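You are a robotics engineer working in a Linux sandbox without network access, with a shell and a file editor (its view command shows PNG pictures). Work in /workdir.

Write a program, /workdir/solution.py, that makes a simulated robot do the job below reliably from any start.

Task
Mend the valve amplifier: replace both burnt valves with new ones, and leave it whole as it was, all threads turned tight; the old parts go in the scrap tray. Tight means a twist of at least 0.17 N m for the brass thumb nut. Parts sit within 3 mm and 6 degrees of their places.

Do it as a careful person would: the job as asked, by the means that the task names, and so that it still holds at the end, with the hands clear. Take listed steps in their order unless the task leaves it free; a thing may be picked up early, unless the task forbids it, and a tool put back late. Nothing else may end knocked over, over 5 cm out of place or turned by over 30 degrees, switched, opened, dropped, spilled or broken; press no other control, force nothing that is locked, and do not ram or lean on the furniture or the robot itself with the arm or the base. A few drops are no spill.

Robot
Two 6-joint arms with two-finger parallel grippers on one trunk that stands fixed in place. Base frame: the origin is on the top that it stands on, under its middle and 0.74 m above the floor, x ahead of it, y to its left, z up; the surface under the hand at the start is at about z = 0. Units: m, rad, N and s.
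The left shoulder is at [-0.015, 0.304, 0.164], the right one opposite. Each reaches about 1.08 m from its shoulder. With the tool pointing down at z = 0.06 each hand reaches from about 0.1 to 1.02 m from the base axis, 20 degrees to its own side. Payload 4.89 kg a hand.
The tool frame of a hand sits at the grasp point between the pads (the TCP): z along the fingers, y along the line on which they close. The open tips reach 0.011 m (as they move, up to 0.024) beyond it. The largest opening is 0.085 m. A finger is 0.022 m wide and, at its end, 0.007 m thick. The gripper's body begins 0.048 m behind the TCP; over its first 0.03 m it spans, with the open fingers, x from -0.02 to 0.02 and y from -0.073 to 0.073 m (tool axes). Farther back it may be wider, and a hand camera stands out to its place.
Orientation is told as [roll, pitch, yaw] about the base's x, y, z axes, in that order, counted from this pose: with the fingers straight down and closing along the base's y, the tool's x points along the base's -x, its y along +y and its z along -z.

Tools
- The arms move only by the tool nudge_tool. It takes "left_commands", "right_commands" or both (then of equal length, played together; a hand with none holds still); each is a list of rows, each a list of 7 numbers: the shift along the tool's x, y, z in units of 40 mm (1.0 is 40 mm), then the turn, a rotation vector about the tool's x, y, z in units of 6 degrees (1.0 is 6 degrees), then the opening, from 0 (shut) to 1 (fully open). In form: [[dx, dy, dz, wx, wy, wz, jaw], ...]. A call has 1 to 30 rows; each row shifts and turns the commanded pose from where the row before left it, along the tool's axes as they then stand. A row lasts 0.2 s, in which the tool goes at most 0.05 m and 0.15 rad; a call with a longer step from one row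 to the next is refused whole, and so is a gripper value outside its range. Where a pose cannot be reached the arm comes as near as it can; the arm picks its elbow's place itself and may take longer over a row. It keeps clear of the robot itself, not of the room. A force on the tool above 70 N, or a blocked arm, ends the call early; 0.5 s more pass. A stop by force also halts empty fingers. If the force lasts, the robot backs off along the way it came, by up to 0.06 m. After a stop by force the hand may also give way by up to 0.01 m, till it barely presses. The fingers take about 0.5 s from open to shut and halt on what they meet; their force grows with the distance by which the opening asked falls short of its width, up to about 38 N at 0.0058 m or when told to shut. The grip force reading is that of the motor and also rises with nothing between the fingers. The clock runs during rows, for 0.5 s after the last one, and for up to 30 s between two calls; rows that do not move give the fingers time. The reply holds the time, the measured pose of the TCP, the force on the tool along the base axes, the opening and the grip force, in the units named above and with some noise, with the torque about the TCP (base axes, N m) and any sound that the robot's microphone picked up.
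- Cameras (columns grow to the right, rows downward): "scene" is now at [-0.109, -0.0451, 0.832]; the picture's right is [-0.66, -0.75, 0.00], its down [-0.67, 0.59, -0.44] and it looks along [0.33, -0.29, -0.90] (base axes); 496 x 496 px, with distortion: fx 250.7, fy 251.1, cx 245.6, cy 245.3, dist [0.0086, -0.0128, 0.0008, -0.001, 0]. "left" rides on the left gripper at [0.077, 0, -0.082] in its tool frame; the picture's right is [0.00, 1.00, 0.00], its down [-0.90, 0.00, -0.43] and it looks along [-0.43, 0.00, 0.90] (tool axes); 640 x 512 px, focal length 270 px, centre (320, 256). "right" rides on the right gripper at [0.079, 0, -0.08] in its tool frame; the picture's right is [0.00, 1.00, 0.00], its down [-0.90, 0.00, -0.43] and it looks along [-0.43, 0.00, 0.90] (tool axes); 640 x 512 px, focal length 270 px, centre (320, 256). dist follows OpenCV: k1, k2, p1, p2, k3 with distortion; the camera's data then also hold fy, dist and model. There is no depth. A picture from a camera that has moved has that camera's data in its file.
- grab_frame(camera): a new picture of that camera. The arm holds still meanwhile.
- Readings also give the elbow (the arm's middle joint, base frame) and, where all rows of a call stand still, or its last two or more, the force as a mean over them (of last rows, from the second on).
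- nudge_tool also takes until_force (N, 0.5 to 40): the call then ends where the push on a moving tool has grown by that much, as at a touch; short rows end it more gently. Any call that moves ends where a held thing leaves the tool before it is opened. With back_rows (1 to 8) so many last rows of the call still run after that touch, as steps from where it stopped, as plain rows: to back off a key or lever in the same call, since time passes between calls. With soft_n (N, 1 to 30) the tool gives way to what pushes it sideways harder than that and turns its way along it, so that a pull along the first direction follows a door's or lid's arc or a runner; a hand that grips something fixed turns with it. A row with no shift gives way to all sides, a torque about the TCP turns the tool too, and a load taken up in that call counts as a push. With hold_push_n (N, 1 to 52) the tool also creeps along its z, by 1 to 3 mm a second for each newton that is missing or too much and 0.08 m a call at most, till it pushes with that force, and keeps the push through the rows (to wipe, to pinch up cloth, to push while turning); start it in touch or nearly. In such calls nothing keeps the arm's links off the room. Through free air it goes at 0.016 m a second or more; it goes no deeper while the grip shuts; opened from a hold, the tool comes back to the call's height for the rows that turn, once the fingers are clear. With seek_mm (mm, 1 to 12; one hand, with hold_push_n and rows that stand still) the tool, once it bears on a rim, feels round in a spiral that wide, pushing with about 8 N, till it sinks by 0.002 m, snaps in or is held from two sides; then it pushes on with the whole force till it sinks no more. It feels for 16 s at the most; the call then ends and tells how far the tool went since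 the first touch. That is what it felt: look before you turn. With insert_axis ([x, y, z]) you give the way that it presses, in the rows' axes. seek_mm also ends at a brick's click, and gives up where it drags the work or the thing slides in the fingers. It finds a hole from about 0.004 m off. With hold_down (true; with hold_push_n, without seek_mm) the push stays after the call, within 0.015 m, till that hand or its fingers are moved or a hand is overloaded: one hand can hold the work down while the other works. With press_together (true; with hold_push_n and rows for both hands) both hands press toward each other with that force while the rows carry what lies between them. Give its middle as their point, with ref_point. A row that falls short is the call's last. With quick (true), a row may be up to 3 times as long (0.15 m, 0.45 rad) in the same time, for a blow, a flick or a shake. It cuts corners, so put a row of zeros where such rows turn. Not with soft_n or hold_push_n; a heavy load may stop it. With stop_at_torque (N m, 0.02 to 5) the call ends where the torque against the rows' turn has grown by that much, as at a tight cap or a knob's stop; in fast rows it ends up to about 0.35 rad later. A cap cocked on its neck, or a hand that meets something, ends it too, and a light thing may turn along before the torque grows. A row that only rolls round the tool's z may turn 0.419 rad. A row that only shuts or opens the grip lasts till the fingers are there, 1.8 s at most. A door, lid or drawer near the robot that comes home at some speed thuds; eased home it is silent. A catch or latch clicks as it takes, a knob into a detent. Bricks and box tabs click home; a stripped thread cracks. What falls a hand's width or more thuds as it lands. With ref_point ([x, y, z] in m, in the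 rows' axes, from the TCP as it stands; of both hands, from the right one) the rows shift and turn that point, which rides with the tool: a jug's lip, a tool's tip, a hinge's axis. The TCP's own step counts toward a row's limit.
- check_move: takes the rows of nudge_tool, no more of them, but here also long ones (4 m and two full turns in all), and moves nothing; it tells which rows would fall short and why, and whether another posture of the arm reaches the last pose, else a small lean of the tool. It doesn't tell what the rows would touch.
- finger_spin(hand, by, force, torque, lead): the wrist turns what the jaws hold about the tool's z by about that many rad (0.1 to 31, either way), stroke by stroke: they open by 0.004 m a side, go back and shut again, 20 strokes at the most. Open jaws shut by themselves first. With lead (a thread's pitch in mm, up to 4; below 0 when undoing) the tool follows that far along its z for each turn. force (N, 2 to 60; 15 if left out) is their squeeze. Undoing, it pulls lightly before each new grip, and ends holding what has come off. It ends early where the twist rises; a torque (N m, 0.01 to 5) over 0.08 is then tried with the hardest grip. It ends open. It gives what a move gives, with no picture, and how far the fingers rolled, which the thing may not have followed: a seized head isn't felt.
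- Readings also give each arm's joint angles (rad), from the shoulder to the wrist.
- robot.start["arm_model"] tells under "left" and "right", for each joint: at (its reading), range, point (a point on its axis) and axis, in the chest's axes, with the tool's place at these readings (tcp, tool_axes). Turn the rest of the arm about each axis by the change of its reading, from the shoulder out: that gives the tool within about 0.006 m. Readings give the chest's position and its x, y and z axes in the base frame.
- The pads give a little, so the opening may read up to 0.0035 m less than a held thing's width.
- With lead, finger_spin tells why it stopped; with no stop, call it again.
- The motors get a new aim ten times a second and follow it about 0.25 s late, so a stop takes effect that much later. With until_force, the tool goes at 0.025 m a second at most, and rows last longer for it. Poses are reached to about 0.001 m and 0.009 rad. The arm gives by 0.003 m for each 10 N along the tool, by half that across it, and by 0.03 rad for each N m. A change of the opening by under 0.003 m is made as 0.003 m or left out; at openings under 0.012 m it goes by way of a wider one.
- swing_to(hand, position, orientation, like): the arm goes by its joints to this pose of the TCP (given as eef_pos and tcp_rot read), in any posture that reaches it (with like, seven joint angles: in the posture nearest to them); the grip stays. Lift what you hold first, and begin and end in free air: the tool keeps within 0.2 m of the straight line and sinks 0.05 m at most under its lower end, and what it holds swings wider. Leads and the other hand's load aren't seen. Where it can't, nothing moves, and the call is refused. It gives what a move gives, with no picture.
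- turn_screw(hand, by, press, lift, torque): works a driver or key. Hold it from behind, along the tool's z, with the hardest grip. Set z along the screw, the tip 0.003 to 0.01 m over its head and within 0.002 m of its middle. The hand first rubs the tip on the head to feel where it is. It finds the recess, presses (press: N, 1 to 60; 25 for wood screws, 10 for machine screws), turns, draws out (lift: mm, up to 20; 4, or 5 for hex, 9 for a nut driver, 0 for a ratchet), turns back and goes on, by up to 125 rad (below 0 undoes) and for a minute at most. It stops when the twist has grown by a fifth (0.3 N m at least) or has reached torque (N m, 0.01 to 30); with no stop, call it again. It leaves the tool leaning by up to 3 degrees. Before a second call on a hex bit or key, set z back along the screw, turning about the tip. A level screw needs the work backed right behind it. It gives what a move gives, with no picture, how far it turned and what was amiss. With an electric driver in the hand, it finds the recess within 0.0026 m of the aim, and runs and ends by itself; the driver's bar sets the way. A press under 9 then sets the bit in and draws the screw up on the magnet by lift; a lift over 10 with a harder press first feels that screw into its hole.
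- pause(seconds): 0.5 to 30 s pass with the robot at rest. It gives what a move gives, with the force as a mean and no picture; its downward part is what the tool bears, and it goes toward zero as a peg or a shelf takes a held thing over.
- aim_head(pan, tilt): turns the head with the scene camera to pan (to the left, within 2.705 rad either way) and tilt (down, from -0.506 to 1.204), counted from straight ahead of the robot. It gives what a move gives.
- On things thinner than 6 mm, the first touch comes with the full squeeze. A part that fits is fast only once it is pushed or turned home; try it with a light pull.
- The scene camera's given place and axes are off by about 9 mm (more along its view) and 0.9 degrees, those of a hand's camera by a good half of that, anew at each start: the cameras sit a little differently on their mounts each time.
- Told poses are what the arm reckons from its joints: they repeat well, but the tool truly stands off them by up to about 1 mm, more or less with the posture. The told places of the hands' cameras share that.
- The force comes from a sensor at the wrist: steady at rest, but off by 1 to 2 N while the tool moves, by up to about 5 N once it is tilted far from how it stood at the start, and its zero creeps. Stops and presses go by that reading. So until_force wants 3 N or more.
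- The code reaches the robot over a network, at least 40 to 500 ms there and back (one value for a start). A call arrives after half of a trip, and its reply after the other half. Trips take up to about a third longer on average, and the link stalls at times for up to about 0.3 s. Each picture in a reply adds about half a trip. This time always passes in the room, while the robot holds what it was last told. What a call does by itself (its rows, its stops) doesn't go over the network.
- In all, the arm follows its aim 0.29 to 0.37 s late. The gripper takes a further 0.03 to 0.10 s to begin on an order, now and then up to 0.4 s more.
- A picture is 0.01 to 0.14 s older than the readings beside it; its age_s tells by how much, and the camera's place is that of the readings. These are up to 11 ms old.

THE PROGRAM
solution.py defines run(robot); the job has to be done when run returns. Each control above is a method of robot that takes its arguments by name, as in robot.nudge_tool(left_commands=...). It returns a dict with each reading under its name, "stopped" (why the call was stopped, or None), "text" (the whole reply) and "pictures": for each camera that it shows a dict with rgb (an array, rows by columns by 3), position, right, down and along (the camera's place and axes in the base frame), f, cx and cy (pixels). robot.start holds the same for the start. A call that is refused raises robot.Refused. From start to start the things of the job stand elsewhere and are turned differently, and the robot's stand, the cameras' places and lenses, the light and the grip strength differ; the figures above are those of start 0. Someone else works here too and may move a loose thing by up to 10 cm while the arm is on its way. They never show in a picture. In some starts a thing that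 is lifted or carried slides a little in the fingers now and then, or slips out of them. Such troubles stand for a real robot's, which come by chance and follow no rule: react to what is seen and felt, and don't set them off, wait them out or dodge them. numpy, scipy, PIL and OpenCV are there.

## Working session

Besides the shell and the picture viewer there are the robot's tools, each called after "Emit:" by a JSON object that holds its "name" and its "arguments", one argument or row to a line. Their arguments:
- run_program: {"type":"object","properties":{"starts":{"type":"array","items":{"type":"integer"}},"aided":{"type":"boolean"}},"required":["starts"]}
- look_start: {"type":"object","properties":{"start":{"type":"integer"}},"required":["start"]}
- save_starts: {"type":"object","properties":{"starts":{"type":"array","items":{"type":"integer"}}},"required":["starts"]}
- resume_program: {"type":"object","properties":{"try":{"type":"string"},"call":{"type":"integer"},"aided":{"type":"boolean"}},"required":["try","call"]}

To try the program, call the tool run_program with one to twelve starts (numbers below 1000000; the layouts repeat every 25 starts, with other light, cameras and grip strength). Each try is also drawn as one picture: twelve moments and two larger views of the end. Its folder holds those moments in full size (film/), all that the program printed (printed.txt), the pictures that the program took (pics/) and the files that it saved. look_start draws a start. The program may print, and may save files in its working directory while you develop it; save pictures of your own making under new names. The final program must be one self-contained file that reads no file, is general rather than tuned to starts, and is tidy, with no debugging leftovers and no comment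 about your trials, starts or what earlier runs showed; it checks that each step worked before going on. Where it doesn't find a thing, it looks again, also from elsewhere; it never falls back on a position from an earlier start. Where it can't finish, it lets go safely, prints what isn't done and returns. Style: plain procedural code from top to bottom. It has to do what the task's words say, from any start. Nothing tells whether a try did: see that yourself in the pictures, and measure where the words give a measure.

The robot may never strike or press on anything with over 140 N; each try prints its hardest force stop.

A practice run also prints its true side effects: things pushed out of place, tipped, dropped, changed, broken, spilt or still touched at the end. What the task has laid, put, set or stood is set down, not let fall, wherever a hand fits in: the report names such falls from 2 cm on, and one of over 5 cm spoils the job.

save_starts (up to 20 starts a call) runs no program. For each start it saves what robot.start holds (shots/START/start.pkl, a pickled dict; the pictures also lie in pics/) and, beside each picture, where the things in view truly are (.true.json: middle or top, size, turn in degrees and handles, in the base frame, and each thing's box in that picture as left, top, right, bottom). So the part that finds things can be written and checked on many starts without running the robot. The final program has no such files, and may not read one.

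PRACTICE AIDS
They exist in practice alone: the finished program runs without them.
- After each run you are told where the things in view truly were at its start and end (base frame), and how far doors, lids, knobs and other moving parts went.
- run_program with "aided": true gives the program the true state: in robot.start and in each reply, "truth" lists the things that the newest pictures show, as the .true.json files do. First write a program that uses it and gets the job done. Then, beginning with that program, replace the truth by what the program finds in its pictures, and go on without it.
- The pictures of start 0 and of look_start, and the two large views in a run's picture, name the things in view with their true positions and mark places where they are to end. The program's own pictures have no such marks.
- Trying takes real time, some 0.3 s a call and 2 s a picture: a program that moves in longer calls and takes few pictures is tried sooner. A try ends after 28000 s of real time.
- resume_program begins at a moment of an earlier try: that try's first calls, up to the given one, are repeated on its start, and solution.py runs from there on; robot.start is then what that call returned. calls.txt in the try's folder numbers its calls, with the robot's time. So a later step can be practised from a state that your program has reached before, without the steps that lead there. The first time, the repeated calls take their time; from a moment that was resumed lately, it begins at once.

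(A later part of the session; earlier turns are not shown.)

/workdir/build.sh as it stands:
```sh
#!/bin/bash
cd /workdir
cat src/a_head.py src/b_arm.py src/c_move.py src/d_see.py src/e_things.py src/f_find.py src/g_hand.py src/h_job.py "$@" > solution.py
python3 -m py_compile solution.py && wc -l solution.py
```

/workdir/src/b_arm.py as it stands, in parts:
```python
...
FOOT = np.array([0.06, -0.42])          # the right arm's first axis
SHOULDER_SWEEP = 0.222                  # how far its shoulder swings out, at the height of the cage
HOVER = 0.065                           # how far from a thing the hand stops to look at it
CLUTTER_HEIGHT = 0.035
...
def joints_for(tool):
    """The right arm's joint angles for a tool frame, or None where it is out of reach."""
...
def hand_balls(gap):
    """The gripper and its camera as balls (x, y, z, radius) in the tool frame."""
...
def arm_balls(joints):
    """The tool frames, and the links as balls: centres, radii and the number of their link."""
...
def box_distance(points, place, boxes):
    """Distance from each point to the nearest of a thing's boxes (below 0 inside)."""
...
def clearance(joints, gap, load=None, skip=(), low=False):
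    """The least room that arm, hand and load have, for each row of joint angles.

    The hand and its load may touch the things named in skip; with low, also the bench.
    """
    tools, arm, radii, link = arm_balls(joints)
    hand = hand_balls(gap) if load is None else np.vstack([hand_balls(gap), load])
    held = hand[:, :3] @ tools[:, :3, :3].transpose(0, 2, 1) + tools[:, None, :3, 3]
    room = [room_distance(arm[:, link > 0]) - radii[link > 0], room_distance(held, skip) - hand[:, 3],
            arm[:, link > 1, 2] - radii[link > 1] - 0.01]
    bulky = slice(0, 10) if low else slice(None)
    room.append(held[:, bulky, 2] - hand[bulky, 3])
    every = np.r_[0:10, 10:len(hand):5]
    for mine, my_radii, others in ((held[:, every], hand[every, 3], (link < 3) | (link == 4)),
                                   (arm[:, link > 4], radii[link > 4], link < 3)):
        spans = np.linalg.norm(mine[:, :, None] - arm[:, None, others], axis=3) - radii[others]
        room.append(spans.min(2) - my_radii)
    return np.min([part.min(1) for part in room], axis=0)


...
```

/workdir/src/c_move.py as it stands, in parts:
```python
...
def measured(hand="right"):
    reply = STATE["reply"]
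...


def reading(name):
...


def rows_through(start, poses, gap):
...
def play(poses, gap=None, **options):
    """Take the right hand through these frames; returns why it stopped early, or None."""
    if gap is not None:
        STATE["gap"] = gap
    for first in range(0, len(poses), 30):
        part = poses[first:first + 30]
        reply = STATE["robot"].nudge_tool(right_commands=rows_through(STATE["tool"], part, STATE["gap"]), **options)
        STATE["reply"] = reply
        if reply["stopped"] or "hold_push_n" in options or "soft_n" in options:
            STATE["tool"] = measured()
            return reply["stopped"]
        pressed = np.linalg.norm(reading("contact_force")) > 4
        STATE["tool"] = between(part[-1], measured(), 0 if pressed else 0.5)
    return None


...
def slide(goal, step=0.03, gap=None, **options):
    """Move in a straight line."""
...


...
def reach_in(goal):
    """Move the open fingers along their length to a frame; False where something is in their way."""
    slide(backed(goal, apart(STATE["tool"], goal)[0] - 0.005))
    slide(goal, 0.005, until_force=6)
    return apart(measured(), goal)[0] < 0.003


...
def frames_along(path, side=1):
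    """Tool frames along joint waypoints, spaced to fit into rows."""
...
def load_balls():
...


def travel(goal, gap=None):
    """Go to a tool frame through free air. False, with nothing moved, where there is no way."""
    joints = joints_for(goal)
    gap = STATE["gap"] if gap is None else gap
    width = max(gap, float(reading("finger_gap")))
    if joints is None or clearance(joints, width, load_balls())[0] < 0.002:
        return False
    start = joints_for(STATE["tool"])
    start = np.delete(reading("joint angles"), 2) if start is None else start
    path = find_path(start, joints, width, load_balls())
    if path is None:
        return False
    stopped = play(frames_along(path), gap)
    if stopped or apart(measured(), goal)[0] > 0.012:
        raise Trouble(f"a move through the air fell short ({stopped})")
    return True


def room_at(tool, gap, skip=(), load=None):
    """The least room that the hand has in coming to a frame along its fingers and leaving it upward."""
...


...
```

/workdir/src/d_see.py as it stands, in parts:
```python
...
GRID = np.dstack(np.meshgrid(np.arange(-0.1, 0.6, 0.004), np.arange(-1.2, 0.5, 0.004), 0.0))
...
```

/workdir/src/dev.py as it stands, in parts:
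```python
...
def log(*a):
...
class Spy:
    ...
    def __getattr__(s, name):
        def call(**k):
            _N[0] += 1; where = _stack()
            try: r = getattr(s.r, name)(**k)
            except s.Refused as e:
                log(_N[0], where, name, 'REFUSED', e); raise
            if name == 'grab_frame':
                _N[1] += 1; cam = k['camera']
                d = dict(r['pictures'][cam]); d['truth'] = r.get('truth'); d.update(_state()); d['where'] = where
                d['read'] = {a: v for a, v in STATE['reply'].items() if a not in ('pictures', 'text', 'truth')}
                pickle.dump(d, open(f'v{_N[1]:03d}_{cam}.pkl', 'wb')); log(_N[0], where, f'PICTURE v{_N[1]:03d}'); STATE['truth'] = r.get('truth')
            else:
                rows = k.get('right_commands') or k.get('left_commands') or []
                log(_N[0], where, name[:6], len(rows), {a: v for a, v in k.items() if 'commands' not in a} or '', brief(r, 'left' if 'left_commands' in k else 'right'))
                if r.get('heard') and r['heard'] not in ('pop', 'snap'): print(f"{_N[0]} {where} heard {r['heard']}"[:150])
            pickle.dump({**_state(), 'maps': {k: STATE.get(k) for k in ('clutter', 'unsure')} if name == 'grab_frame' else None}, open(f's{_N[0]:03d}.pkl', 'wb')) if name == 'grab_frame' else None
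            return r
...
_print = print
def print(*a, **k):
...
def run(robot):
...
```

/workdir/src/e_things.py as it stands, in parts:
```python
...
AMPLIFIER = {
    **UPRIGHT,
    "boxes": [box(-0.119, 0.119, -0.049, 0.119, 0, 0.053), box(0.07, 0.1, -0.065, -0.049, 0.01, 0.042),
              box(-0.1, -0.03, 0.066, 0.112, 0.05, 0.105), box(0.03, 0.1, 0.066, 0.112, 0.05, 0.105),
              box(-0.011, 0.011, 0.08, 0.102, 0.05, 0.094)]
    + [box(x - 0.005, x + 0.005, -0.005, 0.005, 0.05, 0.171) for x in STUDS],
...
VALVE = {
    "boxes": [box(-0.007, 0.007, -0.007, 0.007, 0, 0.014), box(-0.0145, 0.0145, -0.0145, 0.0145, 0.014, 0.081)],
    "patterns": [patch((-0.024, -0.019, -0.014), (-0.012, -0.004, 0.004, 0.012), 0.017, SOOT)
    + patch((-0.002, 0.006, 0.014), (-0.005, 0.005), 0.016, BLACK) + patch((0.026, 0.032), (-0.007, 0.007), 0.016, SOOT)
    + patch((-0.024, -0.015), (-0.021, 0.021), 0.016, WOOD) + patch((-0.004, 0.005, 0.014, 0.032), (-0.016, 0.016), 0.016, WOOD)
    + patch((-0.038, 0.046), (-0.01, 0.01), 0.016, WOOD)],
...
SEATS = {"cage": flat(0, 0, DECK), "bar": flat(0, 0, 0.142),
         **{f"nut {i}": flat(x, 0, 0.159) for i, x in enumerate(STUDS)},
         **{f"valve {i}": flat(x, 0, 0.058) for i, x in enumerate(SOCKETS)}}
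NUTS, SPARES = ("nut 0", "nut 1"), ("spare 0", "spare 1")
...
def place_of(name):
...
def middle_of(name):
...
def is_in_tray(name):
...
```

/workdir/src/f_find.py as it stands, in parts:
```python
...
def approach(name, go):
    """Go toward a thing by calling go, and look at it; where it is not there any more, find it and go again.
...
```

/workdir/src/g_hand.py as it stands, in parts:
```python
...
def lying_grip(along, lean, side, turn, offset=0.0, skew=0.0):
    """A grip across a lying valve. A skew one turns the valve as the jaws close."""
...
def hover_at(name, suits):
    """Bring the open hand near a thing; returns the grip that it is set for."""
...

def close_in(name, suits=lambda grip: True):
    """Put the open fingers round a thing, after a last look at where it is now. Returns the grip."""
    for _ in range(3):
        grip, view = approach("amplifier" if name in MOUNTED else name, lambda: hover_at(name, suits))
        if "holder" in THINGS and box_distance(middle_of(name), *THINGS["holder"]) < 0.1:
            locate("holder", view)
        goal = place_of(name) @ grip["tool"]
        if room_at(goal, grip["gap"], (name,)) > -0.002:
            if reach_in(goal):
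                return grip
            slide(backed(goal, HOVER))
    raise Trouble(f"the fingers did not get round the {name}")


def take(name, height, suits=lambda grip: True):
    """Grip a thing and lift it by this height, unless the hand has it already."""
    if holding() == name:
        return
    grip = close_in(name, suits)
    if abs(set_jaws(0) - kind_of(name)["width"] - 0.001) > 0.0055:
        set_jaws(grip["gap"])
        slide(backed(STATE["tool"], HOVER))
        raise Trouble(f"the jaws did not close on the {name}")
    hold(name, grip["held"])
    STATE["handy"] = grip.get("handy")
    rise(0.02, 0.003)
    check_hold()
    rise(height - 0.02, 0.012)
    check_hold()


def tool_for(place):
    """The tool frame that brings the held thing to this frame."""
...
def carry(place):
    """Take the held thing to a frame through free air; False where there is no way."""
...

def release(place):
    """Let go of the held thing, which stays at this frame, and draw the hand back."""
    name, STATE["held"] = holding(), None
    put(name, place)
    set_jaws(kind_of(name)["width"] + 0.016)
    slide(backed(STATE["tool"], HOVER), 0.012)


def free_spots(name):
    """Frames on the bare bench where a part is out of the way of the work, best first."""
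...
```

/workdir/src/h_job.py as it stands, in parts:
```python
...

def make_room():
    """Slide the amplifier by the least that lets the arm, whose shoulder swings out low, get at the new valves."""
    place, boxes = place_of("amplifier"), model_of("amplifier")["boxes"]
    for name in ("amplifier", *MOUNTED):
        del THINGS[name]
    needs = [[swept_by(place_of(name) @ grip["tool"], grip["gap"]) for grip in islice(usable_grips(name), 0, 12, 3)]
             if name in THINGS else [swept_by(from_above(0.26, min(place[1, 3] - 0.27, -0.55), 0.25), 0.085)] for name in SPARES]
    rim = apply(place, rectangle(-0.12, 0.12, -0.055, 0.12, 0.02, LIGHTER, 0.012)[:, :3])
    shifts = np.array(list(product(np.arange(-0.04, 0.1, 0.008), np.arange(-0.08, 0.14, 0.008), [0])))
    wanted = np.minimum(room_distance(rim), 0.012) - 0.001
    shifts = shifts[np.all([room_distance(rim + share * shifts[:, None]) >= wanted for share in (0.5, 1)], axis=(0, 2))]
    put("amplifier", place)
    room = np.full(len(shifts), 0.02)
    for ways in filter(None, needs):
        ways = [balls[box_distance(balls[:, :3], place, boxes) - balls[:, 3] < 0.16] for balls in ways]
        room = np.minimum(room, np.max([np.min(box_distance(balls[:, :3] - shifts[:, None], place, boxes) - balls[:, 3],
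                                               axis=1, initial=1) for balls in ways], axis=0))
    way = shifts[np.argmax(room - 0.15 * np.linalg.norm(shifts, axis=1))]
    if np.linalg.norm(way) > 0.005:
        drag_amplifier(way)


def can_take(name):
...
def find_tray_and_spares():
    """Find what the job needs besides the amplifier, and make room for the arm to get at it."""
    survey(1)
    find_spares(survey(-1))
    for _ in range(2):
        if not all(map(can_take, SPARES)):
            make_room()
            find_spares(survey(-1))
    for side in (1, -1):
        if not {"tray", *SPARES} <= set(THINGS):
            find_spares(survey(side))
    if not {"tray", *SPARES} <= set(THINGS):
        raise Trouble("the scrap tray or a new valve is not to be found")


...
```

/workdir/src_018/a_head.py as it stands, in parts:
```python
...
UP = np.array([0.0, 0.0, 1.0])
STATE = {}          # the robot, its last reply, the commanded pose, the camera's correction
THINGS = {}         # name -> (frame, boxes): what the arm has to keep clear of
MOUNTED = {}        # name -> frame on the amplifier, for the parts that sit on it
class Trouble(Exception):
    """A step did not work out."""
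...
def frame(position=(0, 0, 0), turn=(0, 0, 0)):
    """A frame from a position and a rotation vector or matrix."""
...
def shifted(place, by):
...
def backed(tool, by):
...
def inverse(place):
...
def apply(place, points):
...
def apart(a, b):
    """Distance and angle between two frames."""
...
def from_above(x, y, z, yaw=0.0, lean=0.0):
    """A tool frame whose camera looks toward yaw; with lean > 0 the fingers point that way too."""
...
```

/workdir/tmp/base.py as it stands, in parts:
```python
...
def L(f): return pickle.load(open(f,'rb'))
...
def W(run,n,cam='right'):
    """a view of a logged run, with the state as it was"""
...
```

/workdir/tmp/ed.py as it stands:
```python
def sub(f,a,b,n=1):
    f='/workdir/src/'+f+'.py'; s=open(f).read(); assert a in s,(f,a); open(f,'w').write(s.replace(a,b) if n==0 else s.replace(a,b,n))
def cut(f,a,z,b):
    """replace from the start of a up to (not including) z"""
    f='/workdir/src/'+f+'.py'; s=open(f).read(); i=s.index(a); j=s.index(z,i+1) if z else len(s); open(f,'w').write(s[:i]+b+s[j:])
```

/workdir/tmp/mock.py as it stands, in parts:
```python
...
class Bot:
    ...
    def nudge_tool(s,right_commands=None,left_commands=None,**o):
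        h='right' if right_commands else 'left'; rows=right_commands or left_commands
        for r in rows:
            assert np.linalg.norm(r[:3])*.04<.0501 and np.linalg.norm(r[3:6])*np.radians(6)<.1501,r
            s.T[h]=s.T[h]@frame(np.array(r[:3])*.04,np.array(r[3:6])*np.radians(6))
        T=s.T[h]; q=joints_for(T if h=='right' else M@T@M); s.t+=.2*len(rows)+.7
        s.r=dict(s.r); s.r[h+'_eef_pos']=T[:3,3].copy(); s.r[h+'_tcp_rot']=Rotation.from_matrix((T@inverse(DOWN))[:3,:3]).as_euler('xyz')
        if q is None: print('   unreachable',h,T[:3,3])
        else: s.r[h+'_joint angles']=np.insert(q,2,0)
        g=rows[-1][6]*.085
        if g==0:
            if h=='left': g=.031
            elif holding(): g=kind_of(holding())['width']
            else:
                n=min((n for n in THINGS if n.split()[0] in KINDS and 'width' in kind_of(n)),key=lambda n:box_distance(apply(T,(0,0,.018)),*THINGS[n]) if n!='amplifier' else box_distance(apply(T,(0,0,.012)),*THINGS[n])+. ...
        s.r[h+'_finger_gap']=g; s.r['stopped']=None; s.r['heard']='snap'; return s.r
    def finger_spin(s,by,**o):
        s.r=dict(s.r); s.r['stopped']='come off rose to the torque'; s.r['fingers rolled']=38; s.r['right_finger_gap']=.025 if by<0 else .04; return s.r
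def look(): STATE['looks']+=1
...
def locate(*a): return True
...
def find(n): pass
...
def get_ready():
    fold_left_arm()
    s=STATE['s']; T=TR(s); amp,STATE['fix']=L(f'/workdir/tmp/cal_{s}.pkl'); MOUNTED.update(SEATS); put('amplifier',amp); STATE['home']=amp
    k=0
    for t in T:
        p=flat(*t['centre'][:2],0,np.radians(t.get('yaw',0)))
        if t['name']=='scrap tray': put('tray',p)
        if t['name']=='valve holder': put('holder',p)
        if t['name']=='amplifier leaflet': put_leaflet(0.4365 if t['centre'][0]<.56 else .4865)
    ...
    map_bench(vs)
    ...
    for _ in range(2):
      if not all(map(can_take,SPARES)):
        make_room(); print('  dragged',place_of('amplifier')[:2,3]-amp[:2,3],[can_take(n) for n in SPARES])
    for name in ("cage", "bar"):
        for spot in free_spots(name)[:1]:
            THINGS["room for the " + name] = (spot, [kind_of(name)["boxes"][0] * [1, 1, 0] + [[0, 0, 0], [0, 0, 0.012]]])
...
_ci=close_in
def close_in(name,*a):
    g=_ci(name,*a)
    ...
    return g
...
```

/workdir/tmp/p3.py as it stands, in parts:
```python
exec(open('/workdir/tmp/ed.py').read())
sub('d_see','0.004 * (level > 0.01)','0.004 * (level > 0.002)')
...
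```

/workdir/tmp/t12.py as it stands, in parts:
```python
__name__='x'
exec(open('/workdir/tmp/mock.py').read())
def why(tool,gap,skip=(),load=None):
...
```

```bash
cd /workdir && cat > tmp/p4.py <<'EOF'
exec(open('/workdir/tmp/ed.py').read())
f='b_arm'
cut(f,'    every = np.r_[0:10','    return np.min([part','''    every = np.r_[0:10, 10:len(hand):5]
    for mine, my_radii, others in ((held[:, every], hand[every, 3] + OWN_MARGIN * (every >= 10), (link < 3) | (link == 4)),
                                   (arm[:, link > 4], radii[link > 4], link < 3)):
        spans = np.linalg.norm(mine[:, :, None] - arm[:, None, others], axis=3) - radii[others]
        room.append(spans.min(2) - my_radii)
''')
sub(f,'HOVER = 0.065 ','''OWN_MARGIN = 0.015                      # how far the robot keeps its fingers from its arm
SPIN_RADIUS = 0.195                     # nearer to the first axis than this, the shoulder is in the way of rolling fingers
HOVER = 0.065 ''')
f='c_move'
sub(f,'''        if reply["stopped"] or "hold_push_n" in options or "soft_n" in options:
            STATE["tool"] = measured()
            return reply["stopped"]
        pressed = np.linalg.norm(reading("contact_force")) > 4
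''','''        stopped = reply["stopped"] or ("out of reach" if "out of reach" in reply["text"] else None)
        if stopped or "hold_push_n" in options:
            STATE["tool"] = measured()
            return stopped
        pressed = np.linalg.norm(reading("contact_force")) > 7
''')
sub(f,'''    if path is None:
        return False
    stopped = play(frames_along(path), gap)
''','''    if path is None or not robot_agrees(frames_along(path), gap):
        return False
    stopped = play(frames_along(path), gap)
''')
sub(f,'def travel(','''def robot_agrees(poses, gap):
    """Whether the robot itself finds these frames in reach."""
    rows = rows_through(STATE["tool"], poses[::-(len(poses) // 30 + 1)][::-1], gap)
    return "fall short" not in STATE["robot"].check_move(right_commands=rows)["text"]


def travel(''')
sub(f,'''    """Move the open fingers along their length to a frame; False where something is in their way."""
    slide(backed(goal, apart(STATE["tool"], goal)[0] - 0.005))
    slide(goal, 0.005, until_force=6)
    return apart(measured(), goal)[0] < 0.003
''','''    """Move the open fingers along their length to a frame; False where something is in their way."""
    slide(backed(goal, apart(STATE["tool"], goal)[0] - 0.005))
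    slide(goal, 0.005, until_force=6)
    return apart(measured(), goal)[0] < 0.005
''')
f='g_hand'
cut(f,'def close_in','def take(','''def close_in(name, suits=lambda grip: True):
    """Put the open fingers round a thing, after a last look at where it is now. Returns the grip."""
    blocked = []

    def untried(grip):
        return suits(grip) and all(apart(grip["tool"], tool)[1] > 0.1 for tool in blocked)

    for _ in range(4):
        grip, view = approach("amplifier" if name in MOUNTED else name, lambda: hover_at(name, untried))
        if "holder" in THINGS and box_distance(middle_of(name), *THINGS["holder"]) < 0.1:
            locate("holder", view)
        goal = place_of(name) @ grip["tool"]
        if room_at(goal, grip["gap"], (name,)) > -0.002:
            if reach_in(goal):
                short = apply(inverse(measured()), goal[:3, 3])[2]
                return {**grip, "held": shifted(grip["held"], (0, 0, short))}
            slide(backed(goal, HOVER))
            blocked.append(grip["tool"])
    raise Trouble(f"the fingers did not get round the {name}")


''')
f='h_job'
sub(f,'''    room = np.full(len(shifts), 0.02)
''','''    room = np.minimum(np.array([nut_room(shifted(place, shift)) for shift in shifts]) + 0.005, 0.02)
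''')
sub(f,'def make_room():','''def nut_room(place):
    """The room that the fingers have for turning the nuts, with the amplifier at this frame."""
    return min(np.linalg.norm((place @ SEATS[nut])[:2, 3] - FOOT) for nut in NUTS) - SPIN_RADIUS


def make_room():''')
sub(f,'''whose shoulder swings out low, get at the new valves."""''','''whose shoulder swings out low, get at nuts and new valves."""''')
sub(f,'        if not all(map(can_take, SPARES)):','        if nut_room(place_of("amplifier")) < -0.002 or not all(map(can_take, SPARES)):')
sub(f,'''        release(place)
    del THINGS[name]
''','''        release(place)
        if not locate("tray", look()):
            find("tray")
        if not is_in_tray(name):
            STATE["fallen"] = name
            raise Trouble("the tray was not under the valve any more")
    del THINGS[name]
''')
f='dev'
sub(f,"            if name == 'grab_frame':\n                _N[1]","""            odd = [l for l in r['text'].split('\\n') if 'leant' in l or 'out of reach' in l or 'touch' in l and 'first touch' not in l and not l.startswith('stopped')]
            if odd and name != 'check_move': log('   ODD', odd); _print(_N[0], where, str(odd)[:170])
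            if name == 'check_move':
                if 'short' in r['text']: log(_N[0], where, 'CHECK', r['text'][:200])
            elif name == 'grab_frame':
                _N[1]""")
s=open('/workdir/tmp/mock.py').read()
s=s.replace("    def finger_spin(s,by","    def check_move(s,**o): return {'text':''}\n    def finger_spin(s,by").replace("s.r['heard']='snap';","s.r['heard']='snap'; s.r['text']='';")
s=s.replace("if not all(map(can_take,SPARES)):","if nut_room(place_of('amplifier'))<-.002 or not all(map(can_take,SPARES)):")
s=s.replace("[can_take(n) for n in SPARES])\n    for name in (\"cage\"","[can_take(n) for n in SPARES])\n    STATE['unsure']=cv2.distanceTransform(np.uint8((STATE['unsure']>0)|(box_distance(GRID+.003*UP,amp,AMPLIFIER['boxes'])<.03)&(box_distance(GRID+.003*UP,*THINGS['amplifier'])>.008)),cv2.DIST_L2,5)*.004\n    for name in (\"cage\"")
open('/workdir/tmp/mock.py','w').write(s)
EOF
python3 tmp/p4.py && ./build.sh src/dev.py && cat > tmp/t37.py <<'EOF'
exec(open('/workdir/tmp/base.py').read())
v=W('024_start8',36); m=L(sorted(glob.glob('runs/024_start8/s19*.pkl'))[0])['maps']; STATE.update(m)
T=from_above(.4414,-.177,.031,-0.06); hand=hand_balls(.04); held=apply(T,hand[:,:3]); _,arm,radii,link=arm_balls(joints_for(T))
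for n,(p,b) in THINGS.items():
    d=box_distance(held,p,b)-hand[:,3]; e=box_distance(arm[0],p,b)-radii
    if min(d.min(),e.min())<.02: print(n,d.min().round(4),hand[d.argmin()],e.min().round(4),link[e.argmin()],p[:3,3])
EOF
python3 tmp/t37.py; cat > tmp/t38.py <<'EOF'
__name__='x'; exec(open('/workdir/tmp/mock.py').read())
_sa=set_aside
def set_aside(name,h):
    if name in SPARES:
        g=STATE['held']['grip']; print('grip tool in rest frame',(VALVE['rest']@inverse(g))[:3].round(2))
        again = lying_grip(0.058, 0.15, 0, 0)["tool"]; sp=free_spots(name); R=np.array([[room_at(t,0.045,load=load_balls()) for t in (tool_for(s),s@again)] for s in sp])
        print(len(sp),(R>.005).sum(0),(R.min(1)>.005).sum(),(R>-.5).sum(0),R.max(0))
        print([carry(shifted(sp[i],.04*UP)) for i in np.flatnonzero(R.min(1)>.005)[:8]])
    return _sa(name,h)
for s in map(int,sys.argv[1:]):
    STATE.clear(); THINGS.clear(); MOUNTED.clear(); STATE.update(s=s,looks=0); print(s); run(Bot(L(f'/workdir/shots/{s}/start.pkl')))
EOF
OMP_NUM_THREADS=1 python3 tmp/t38.py 7 17 20
```

```text
1887 solution.py
leaflet block 0.0103 [ 0.     0.    -0.095  0.043] 0.0494 7 [0.4904 0.     0.    ]
leaflet 0.0125 [ 0.     0.    -0.095  0.043] 0.0431 7 [0.4904 0.     0.1   ]
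spare 0 0.0051 [-0.007  -0.024   0.0097  0.004 ] 0.1117 7 [ 0.3828 -0.1738  0.0173]
amplifier 0.0116 [ 0.083  0.012 -0.095  0.022] 0.0845 6 [ 0.1856 -0.1292  0.    ]
7
  can take [True, False]
  dragged [0.0377 0.0377] [True, True]
  grip spare 0 handy 0.04 room 0.0379
  grip spare 1 AWKWARD 0.043 room 0.0095
grip tool in rest frame [[ 0.7  -0.    0.72 -0.04]
 [-0.   -1.    0.   -0.  ]
 [ 0.72 -0.   -0.7   0.03]]
1334 [ 83 109] 1 [1019  987] [0.0293 0.0302]
[True]
  grip spare 1 handy 0.04 room 0.0102
  slow plug_in ('spare 1', 'valve 2') 20
The amplifier is mended.
17
  can take [True, True]
  grip spare 0 handy 0.04 room 0.0035
  grip spare 1 AWKWARD 0.043 room 0.0216
grip tool in rest frame [[-0.85  0.    0.52 -0.01]
 [ 0.    1.    0.    0.  ]
 [-0.52  0.   -0.85  0.03]]
1334 [12 10] 0 [742 657] [0.0189 0.0137]
[]
Stopped: there is no room to set the spare 1 down. Not done: swap valves, close amplifier, slide amplifier back
20
  can take [True, False]
  dragged [0.0474 0.019 ] [True, True]
  grip spare 0 handy 0.04 room 0.0063
  grip spare 1 AWKWARD 0.043 room 0.0118
grip tool in rest frame [[-0.85  0.    0.52 -0.01]
 [ 0.    1.    0.    0.  ]
 [-0.52  0.   -0.85  0.03]]
1334 [40 22] 0 [433 183] [0.022  0.0128]
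[]
Stopped: there is no room to set the spare 1 down. Not done: swap valves, close amplifier, slide amplifier back
```

```bash
cd /workdir && ls && wc -l src/*.py && cat build.sh && cat src/a_head.py src/b_arm.py
```

```text
__pycache__
build.sh
ex1.py
ex2.py
ex3.py
ex4.py
ex5.py
ex6.py
ex7.py
ex8.py
lib0.py
pics
runs
shots
solution.py
src
src_018
start0
sv
tmp
   96 src/a_head.py
  209 src/b_arm.py
  144 src/c_move.py
  279 src/d_see.py
   69 src/dev.py
  202 src/e_things.py
  234 src/f_find.py
  224 src/g_hand.py
  430 src/h_job.py
 1887 total
#!/bin/bash
cd /workdir
cat src/a_head.py src/b_arm.py src/c_move.py src/d_see.py src/e_things.py src/f_find.py src/g_hand.py src/h_job.py "$@" > solution.py
python3 -m py_compile solution.py && wc -l solution.py
"""Mend the valve amplifier: open it, swap the two burnt valves for new ones and close it again.

The right arm does the job and the left one is folded away. Places are 4 x 4 frames in the base
frame. Things are found by colour, then measured by fitting their edges in the hand camera's
pictures. Every move through the air is checked against a model of the arm and the bench.
"""
from itertools import islice, product

import cv2
import numpy as np
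from scipy.spatial.transform import Rotation

UP = np.array([0.0, 0.0, 1.0])
STATE = {}          # the robot, its last reply, the commanded pose, the camera's correction
THINGS = {}         # name -> (frame, boxes): what the arm has to keep clear of
MOUNTED = {}        # name -> frame on the amplifier, for the parts that sit on it


class Trouble(Exception):
    """A step did not work out."""


# ---------------------------------------------------------------- frames

def frame(position=(0, 0, 0), turn=(0, 0, 0)):
    """A frame from a position and a rotation vector or matrix."""
    result = np.eye(4)
    turn = np.asarray(turn, float)
    result[:3, :3] = turn if turn.ndim == 2 else cv2.Rodrigues(turn)[0]
    result[:3, 3] = position
    return result


def flat(x, y, z=0.0, yaw=0.0):
    return frame((x, y, z), (0, 0, yaw))


def shifted(place, by):
    return frame(by) @ place


def backed(tool, by):
    return tool @ frame((0, 0, -by))


def rolled(place, by):
    return place @ frame(turn=(0, 0, by))


def inverse(place):
    return frame(-place[:3, :3].T @ place[:3, 3], place[:3, :3].T)


def apply(place, points):
    return np.asarray(points, float) @ place[:3, :3].T + place[:3, 3]


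def turn_of(place):
    return Rotation.from_matrix(place[:3, :3]).as_rotvec()


def yaw_of(place):
    return np.arctan2(place[1, 0], place[0, 0])


def apart(a, b):
    """Distance and angle between two frames."""
    cosine = (np.sum(a[:3, :3] * b[:3, :3]) - 1) / 2
    return np.linalg.norm(a[:3, 3] - b[:3, 3]), np.arccos(np.clip(cosine, -1, 1))


def between(a, b, share):
    turn = frame(turn=turn_of(inverse(a) @ b) * share)
    return frame(a[:3, 3] + (b[:3, 3] - a[:3, 3]) * share, (a @ turn)[:3, :3])


def wrapped(angle, period=2 * np.pi):
    return (angle + period / 2) % period - period / 2


def box(x0, x1, y0, y1, z0, z1):
    return np.array([[x0, y0, z0], [x1, y1, z1]], float)


def corners(bounds):
    return np.array([[x, y, z] for x in bounds[:, 0] for y in bounds[:, 1] for z in bounds[:, 2]])


DOWN = frame(turn=(0, np.pi, 0))        # fingers straight down, closing along y


def from_above(x, y, z, yaw=0.0, lean=0.0):
    """A tool frame whose camera looks toward yaw; with lean > 0 the fingers point that way too."""
    return flat(x, y, z, yaw) @ DOWN @ frame(turn=(0, -lean, 0))


# ---------------------------------------------------------------- the arm's geometry

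JOINT_LOW = np.array([-2.9, -1.6, 0.15, -1.1, 0.3, -2.98])
JOINT_HIGH = np.array([2.9, 1.9, 2.8, 4.7, 2.84, 2.98])
FOOT = np.array([0.06, -0.42])          # the right arm's first axis
SHOULDER_SWEEP = 0.222                  # how far its shoulder swings out, at the height of the cage
OWN_MARGIN = 0.015                      # how far the robot keeps its fingers from its arm
SPIN_RADIUS = 0.195                     # nearer to the first axis than this, the shoulder is in the way of rolling fingers
HOVER = 0.065                           # how far from a thing the hand stops to look at it
CLUTTER_HEIGHT = 0.035
ARM_GIVE = 0.008                        # how far the hand lags when it drags the amplifier
CAMERA_MOUNT = rolled(frame((0.077, 0, -0.0814), (0, -np.radians(25.5), 0)), np.pi / 2)
TRUNK = (np.eye(4), [box(-0.13, 0.055, -0.05, 0.05, 0, 0.19), box(-0.02, 0.14, 0.34, 0.5, 0, 0.24)])
NECK = (frame((0, 0, 0.164), (0, -0.246, 0)), [box(-0.022, 0.022, -0.022, 0.022, 0, 0.7), box(-0.08, 0.1, -0.09, 0.09, 0.58, 0.8)])
HAND_BOXES = [box(-0.043, 0.043, -0.043, 0.043, -0.17, -0.072), box(0.03, 0.105, -0.035, 0.035, -0.137, -0.073),
              box(-0.02, 0.02, -0.066, 0.066, -0.08, -0.025), box(-0.012, 0.012, -0.034, 0.034, -0.025, 0.023)]


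def skeleton(joints, side=1):
    """The tool frames, and the points and axes of the links, for rows of joint angles."""
    q = np.atleast_2d(joints)[:, :, None]
    heading, zero = side * q[:, 0], 0 * q[:, 0]
    ahead = np.hstack([np.cos(heading), np.sin(heading), zero])
    aside = side * np.hstack([-np.sin(heading), np.cos(heading), zero])
    bend = q[:, 1] + q[:, 2]
    pitch = bend - q[:, 3]
    base = zero + [FOOT[0], side * FOOT[1], 0.164]
    elbow = base + 0.425 * (np.sin(q[:, 1]) * ahead + np.cos(q[:, 1]) * UP)
    wrist = elbow + 0.392 * (np.sin(bend) * ahead + np.cos(bend) * UP)
    onward = np.cos(pitch) * ahead - np.sin(pitch) * UP
    centre = wrist + 0.134 * aside + 0.1 * onward
    z = aside * np.cos(q[:, 4]) - (np.sin(pitch) * ahead + np.cos(pitch) * UP) * np.sin(q[:, 4])
    x = -onward * np.cos(q[:, 5]) - side * np.cross(z, onward) * np.sin(q[:, 5])
    tools = np.tile(np.eye(4), (len(q), 1, 1))
    tools[:, :3] = np.stack([x, np.cross(z, x), z, centre + 0.242 * z], axis=2)
    return tools, base, elbow, wrist, centre, aside, onward


def joints_for(tool):
    """The right arm's joint angles for a tool frame, or None where it is out of reach."""
    x, z = tool[:3, 0], tool[:3, 2]
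    centre = tool[:3, 3] - 0.242 * z - [*FOOT, 0.164]
    radius = np.hypot(centre[0], centre[1])
    if radius < 0.15:
        return None
    heading = np.arctan2(centre[1], centre[0]) - np.arcsin(0.134 / radius)
    ahead = np.array([np.cos(heading), np.sin(heading), 0])
    pitch = np.arctan2(-z @ ahead, -z[2])
    onward = np.cos(pitch) * ahead - np.sin(pitch) * UP
    out, high = (centre - 0.1 * onward) @ ahead, centre[2] - 0.1 * onward[2]
    cosine = (out ** 2 + high ** 2 - 0.425 ** 2 - 0.392 ** 2) / (2 * 0.425 * 0.392)
    if abs(cosine) > 1:
        return None
    elbow = np.arccos(cosine)
    shoulder = np.arctan2(out, high) - np.arctan2(0.392 * np.sin(elbow), 0.425 + 0.392 * cosine)
    swing = np.arccos(np.clip(z[1] * ahead[0] - z[0] * ahead[1], -1, 1))
    roll = np.arctan2(-np.cross(z, onward) @ x, -onward @ x)
    joints = np.array([heading, shoulder, elbow, shoulder + elbow - pitch, swing, roll])
    return joints if np.all(joints > JOINT_LOW) and np.all(joints < JOINT_HIGH) else None


def tip_reach(gap):
    """How far the finger tips stand beyond the TCP."""
    return np.sqrt(0.0572 ** 2 - (gap / 2 - 0.005) ** 2) - 0.0335


def finger_parts(gap):
    """One finger as straight pieces: (y, z) at both ends, half width along x, half thickness."""
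    y, tip = gap / 2, tip_reach(gap)
    knuckle = (y + 0.0255, tip - 0.051)
    crank = (0.055 + gap / 12, -0.063 - gap * 0.28)
    return [((y + 0.004, tip - 0.004), (y + 0.004, tip - 0.036), 0.011, 0.004),
            ((y + 0.007, tip - 0.026), (y + 0.012, tip - 0.045), 0.013, 0.007),
            ((y + 0.012, tip - 0.042), knuckle, 0.014, 0.007),
            (knuckle, crank, 0.014, 0.008),
            ((y + 0.008, tip - 0.046), (0.013, -0.077), 0.02, 0.007)]


def hand_balls(gap):
    """The gripper and its camera as balls (x, y, z, radius) in the tool frame."""
    balls = [(0, 0, z, 0.043) for z in (-0.135, -0.115, -0.095)]
    balls += [(0, y, -0.07, 0.023) for y in (-0.02, 0, 0.02)]
    balls += [(x, y, z, 0.022) for x, z in ((0.05, -0.115), (0.083, -0.095)) for y in (-0.012, 0.012)]
    for start, end, width, radius in finger_parts(gap):
        for y, z in np.linspace(start, end, 5):
            balls += [(x, side * y, z, radius) for x in (radius - width, 0, width - radius) for side in (-1, 1)]
    return np.array(balls)


def balls_of(boxes):
    """Fill boxes with balls."""
    balls = []
    for low, high in boxes:
        radius = min(np.min(high - low) / 2, 0.014)
        axes = [np.linspace(a + radius, b - radius, int(np.ceil((b - a - 2 * radius) / 0.016)) + 1)
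                for a, b in zip(low, high)]
        balls += [(x, y, z, radius) for x in axes[0] for y in axes[1] for z in axes[2]]
    return np.array(balls)


def arm_balls(joints):
    """The tool frames, and the links as balls: centres, radii and the number of their link."""
    tools, base, elbow, wrist, centre, aside, onward = skeleton(joints)
    z = tools[:, :3, 2]
    ahead = np.cross(aside, UP)
    links = [(base - 0.13 * UP, base + 0.02 * UP, 0.066, 4),
             (base + 0.05 * aside, base + 0.145 * aside, 0.075, 5),
             (base + 0.138 * aside, elbow + 0.138 * aside, 0.062, 14),
             (elbow + 0.02 * aside, elbow + 0.155 * aside, 0.07, 4),
             (elbow + 0.007 * aside, wrist + 0.007 * aside, 0.047, 13),
             (wrist - 0.025 * aside, wrist + 0.134 * aside, 0.05, 6),
             (centre - 0.125 * onward, centre, 0.05, 5),
             (centre - 0.025 * z, centre + 0.085 * z, 0.047, 5)]
    rim = base + 0.186 * aside
    links += [(rim + 0.046 * spoke, rim - 0.046 * spoke, 0.03, 2)
              for spoke in (ahead, UP, 0.707 * (ahead + UP), 0.707 * (ahead - UP))]
    centres = np.concatenate([np.linspace(a, b, count, axis=1) for a, b, _, count in links], axis=1)
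    counts = [link[3] for link in links]
    numbers = [*range(8), 1, 1, 1, 1]
    return tools, centres, np.repeat([link[2] for link in links], counts), np.repeat(numbers, counts)


def box_distance(points, place, boxes):
    """Distance from each point to the nearest of a thing's boxes (below 0 inside)."""
    local = apply(inverse(place), points)
    nearest = np.inf
    for low, high in boxes:
        out = np.maximum(low - local, local - high)
        nearest = np.minimum(nearest, np.linalg.norm(np.maximum(out, 0), axis=-1) + np.minimum(out.max(-1), 0))
    return nearest


def room_distance(points, skip=()):
    """Distance from each point to the known things and to the odds and ends on the bench."""
    nearest = np.hypot(bench_distance("clutter", points), np.maximum(points[..., 2] - CLUTTER_HEIGHT, 0))
    for name, (place, boxes) in THINGS.items():
        if name not in skip:
            nearest = np.minimum(nearest, box_distance(points, place, boxes))
    return nearest


def clearance(joints, gap, load=None, skip=(), low=False):
    """The least room that arm, hand and load have, for each row of joint angles.

    The hand and its load may touch the things named in skip; with low, also the bench.
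    """
    tools, arm, radii, link = arm_balls(joints)
    hand = hand_balls(gap) if load is None else np.vstack([hand_balls(gap), load])
    held = hand[:, :3] @ tools[:, :3, :3].transpose(0, 2, 1) + tools[:, None, :3, 3]
    room = [room_distance(arm[:, link > 0]) - radii[link > 0], room_distance(held, skip) - hand[:, 3],
            arm[:, link > 1, 2] - radii[link > 1] - 0.01]
    bulky = slice(0, 10) if low else slice(None)
    room.append(held[:, bulky, 2] - hand[bulky, 3])
    every = np.r_[0:10, 10:len(hand):5]
    for mine, my_radii, others in ((held[:, every], hand[every, 3] + OWN_MARGIN * (every >= 10), (link < 3) | (link == 4)),
                                   (arm[:, link > 4], radii[link > 4], link < 3)):
        spans = np.linalg.norm(mine[:, :, None] - arm[:, None, others], axis=3) - radii[others]
        room.append(spans.min(2) - my_radii)
    return np.min([part.min(1) for part in room], axis=0)


def joint_steps(a, b, step=0.035):
    weights = np.array([1, 1, 1, 0.5, 0.5, 0.3])
    return np.linspace(a, b, int(np.max(np.abs(b - a) * weights) / step) + 2)


def find_path(start, goal, gap, load=None):
    """Joint waypoints from start to goal that keep clear of everything, or None."""
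    ends = clearance(np.array([start, goal]), gap, load)

    def free(a, b):
        steps = joint_steps(a, b)
        wanted = np.full(len(steps), 0.015)
        for end, room in zip((start, goal), ends):
            wanted = np.minimum(wanted, room - 0.002 + 0.02 * np.abs(steps - end).max(1))
        return all(np.all(clearance(steps[part], gap, load) >= wanted[part])
                   for part in (slice(None, None, 6), slice(None)))

    def raised(joints, height):
        tool = skeleton(joints)[0][0]
        return joints_for(shifted(tool, UP * max(height - tool[2, 3], 0)))

    if free(start, goal):
        return [start, goal]
    for height in (0.14, 0.2, 0.26, 0.32, 0.38, 0.44):
        path = [start, raised(start, height), raised(goal, height), goal]
        if all(q is not None for q in path) and all(free(a, b) for a, b in zip(path, path[1:])):
            return path
    random = np.random.default_rng(0)
    trees = [[[start]], [[goal]]]
    for count in range(240):
        grown, other = trees[count % 2], trees[1 - count % 2]
        near = (start, goal)[random.integers(2)]
        level = random.uniform() < 0.7 and max(abs(q[4] - np.pi / 2) for q in (start, goal)) < 0.05
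        via = near + random.normal(size=6) * [0.4, 0.35, 0.4, 0.4, 0.3, 0.9]
        if level:
            via[3:5] = via[1] + via[2] - (near[1] + near[2] - near[3]), near[4]
        via = np.clip(via, JOINT_LOW, JOINT_HIGH)
        if skeleton(via)[0][0, 2, 2] > -0.45 or clearance(via, gap, load)[0] < 0.015:
            continue
        stems = [min(tree, key=lambda path: np.abs(path[-1] - via).sum()) for tree in (grown, other)]
        if free(stems[0][-1], via):
            grown.append(stems[0] + [via])
            if free(via, stems[1][-1]):
                path = grown[-1] + stems[1][::-1]
                return path[::-1] if count % 2 else path
    return None
```

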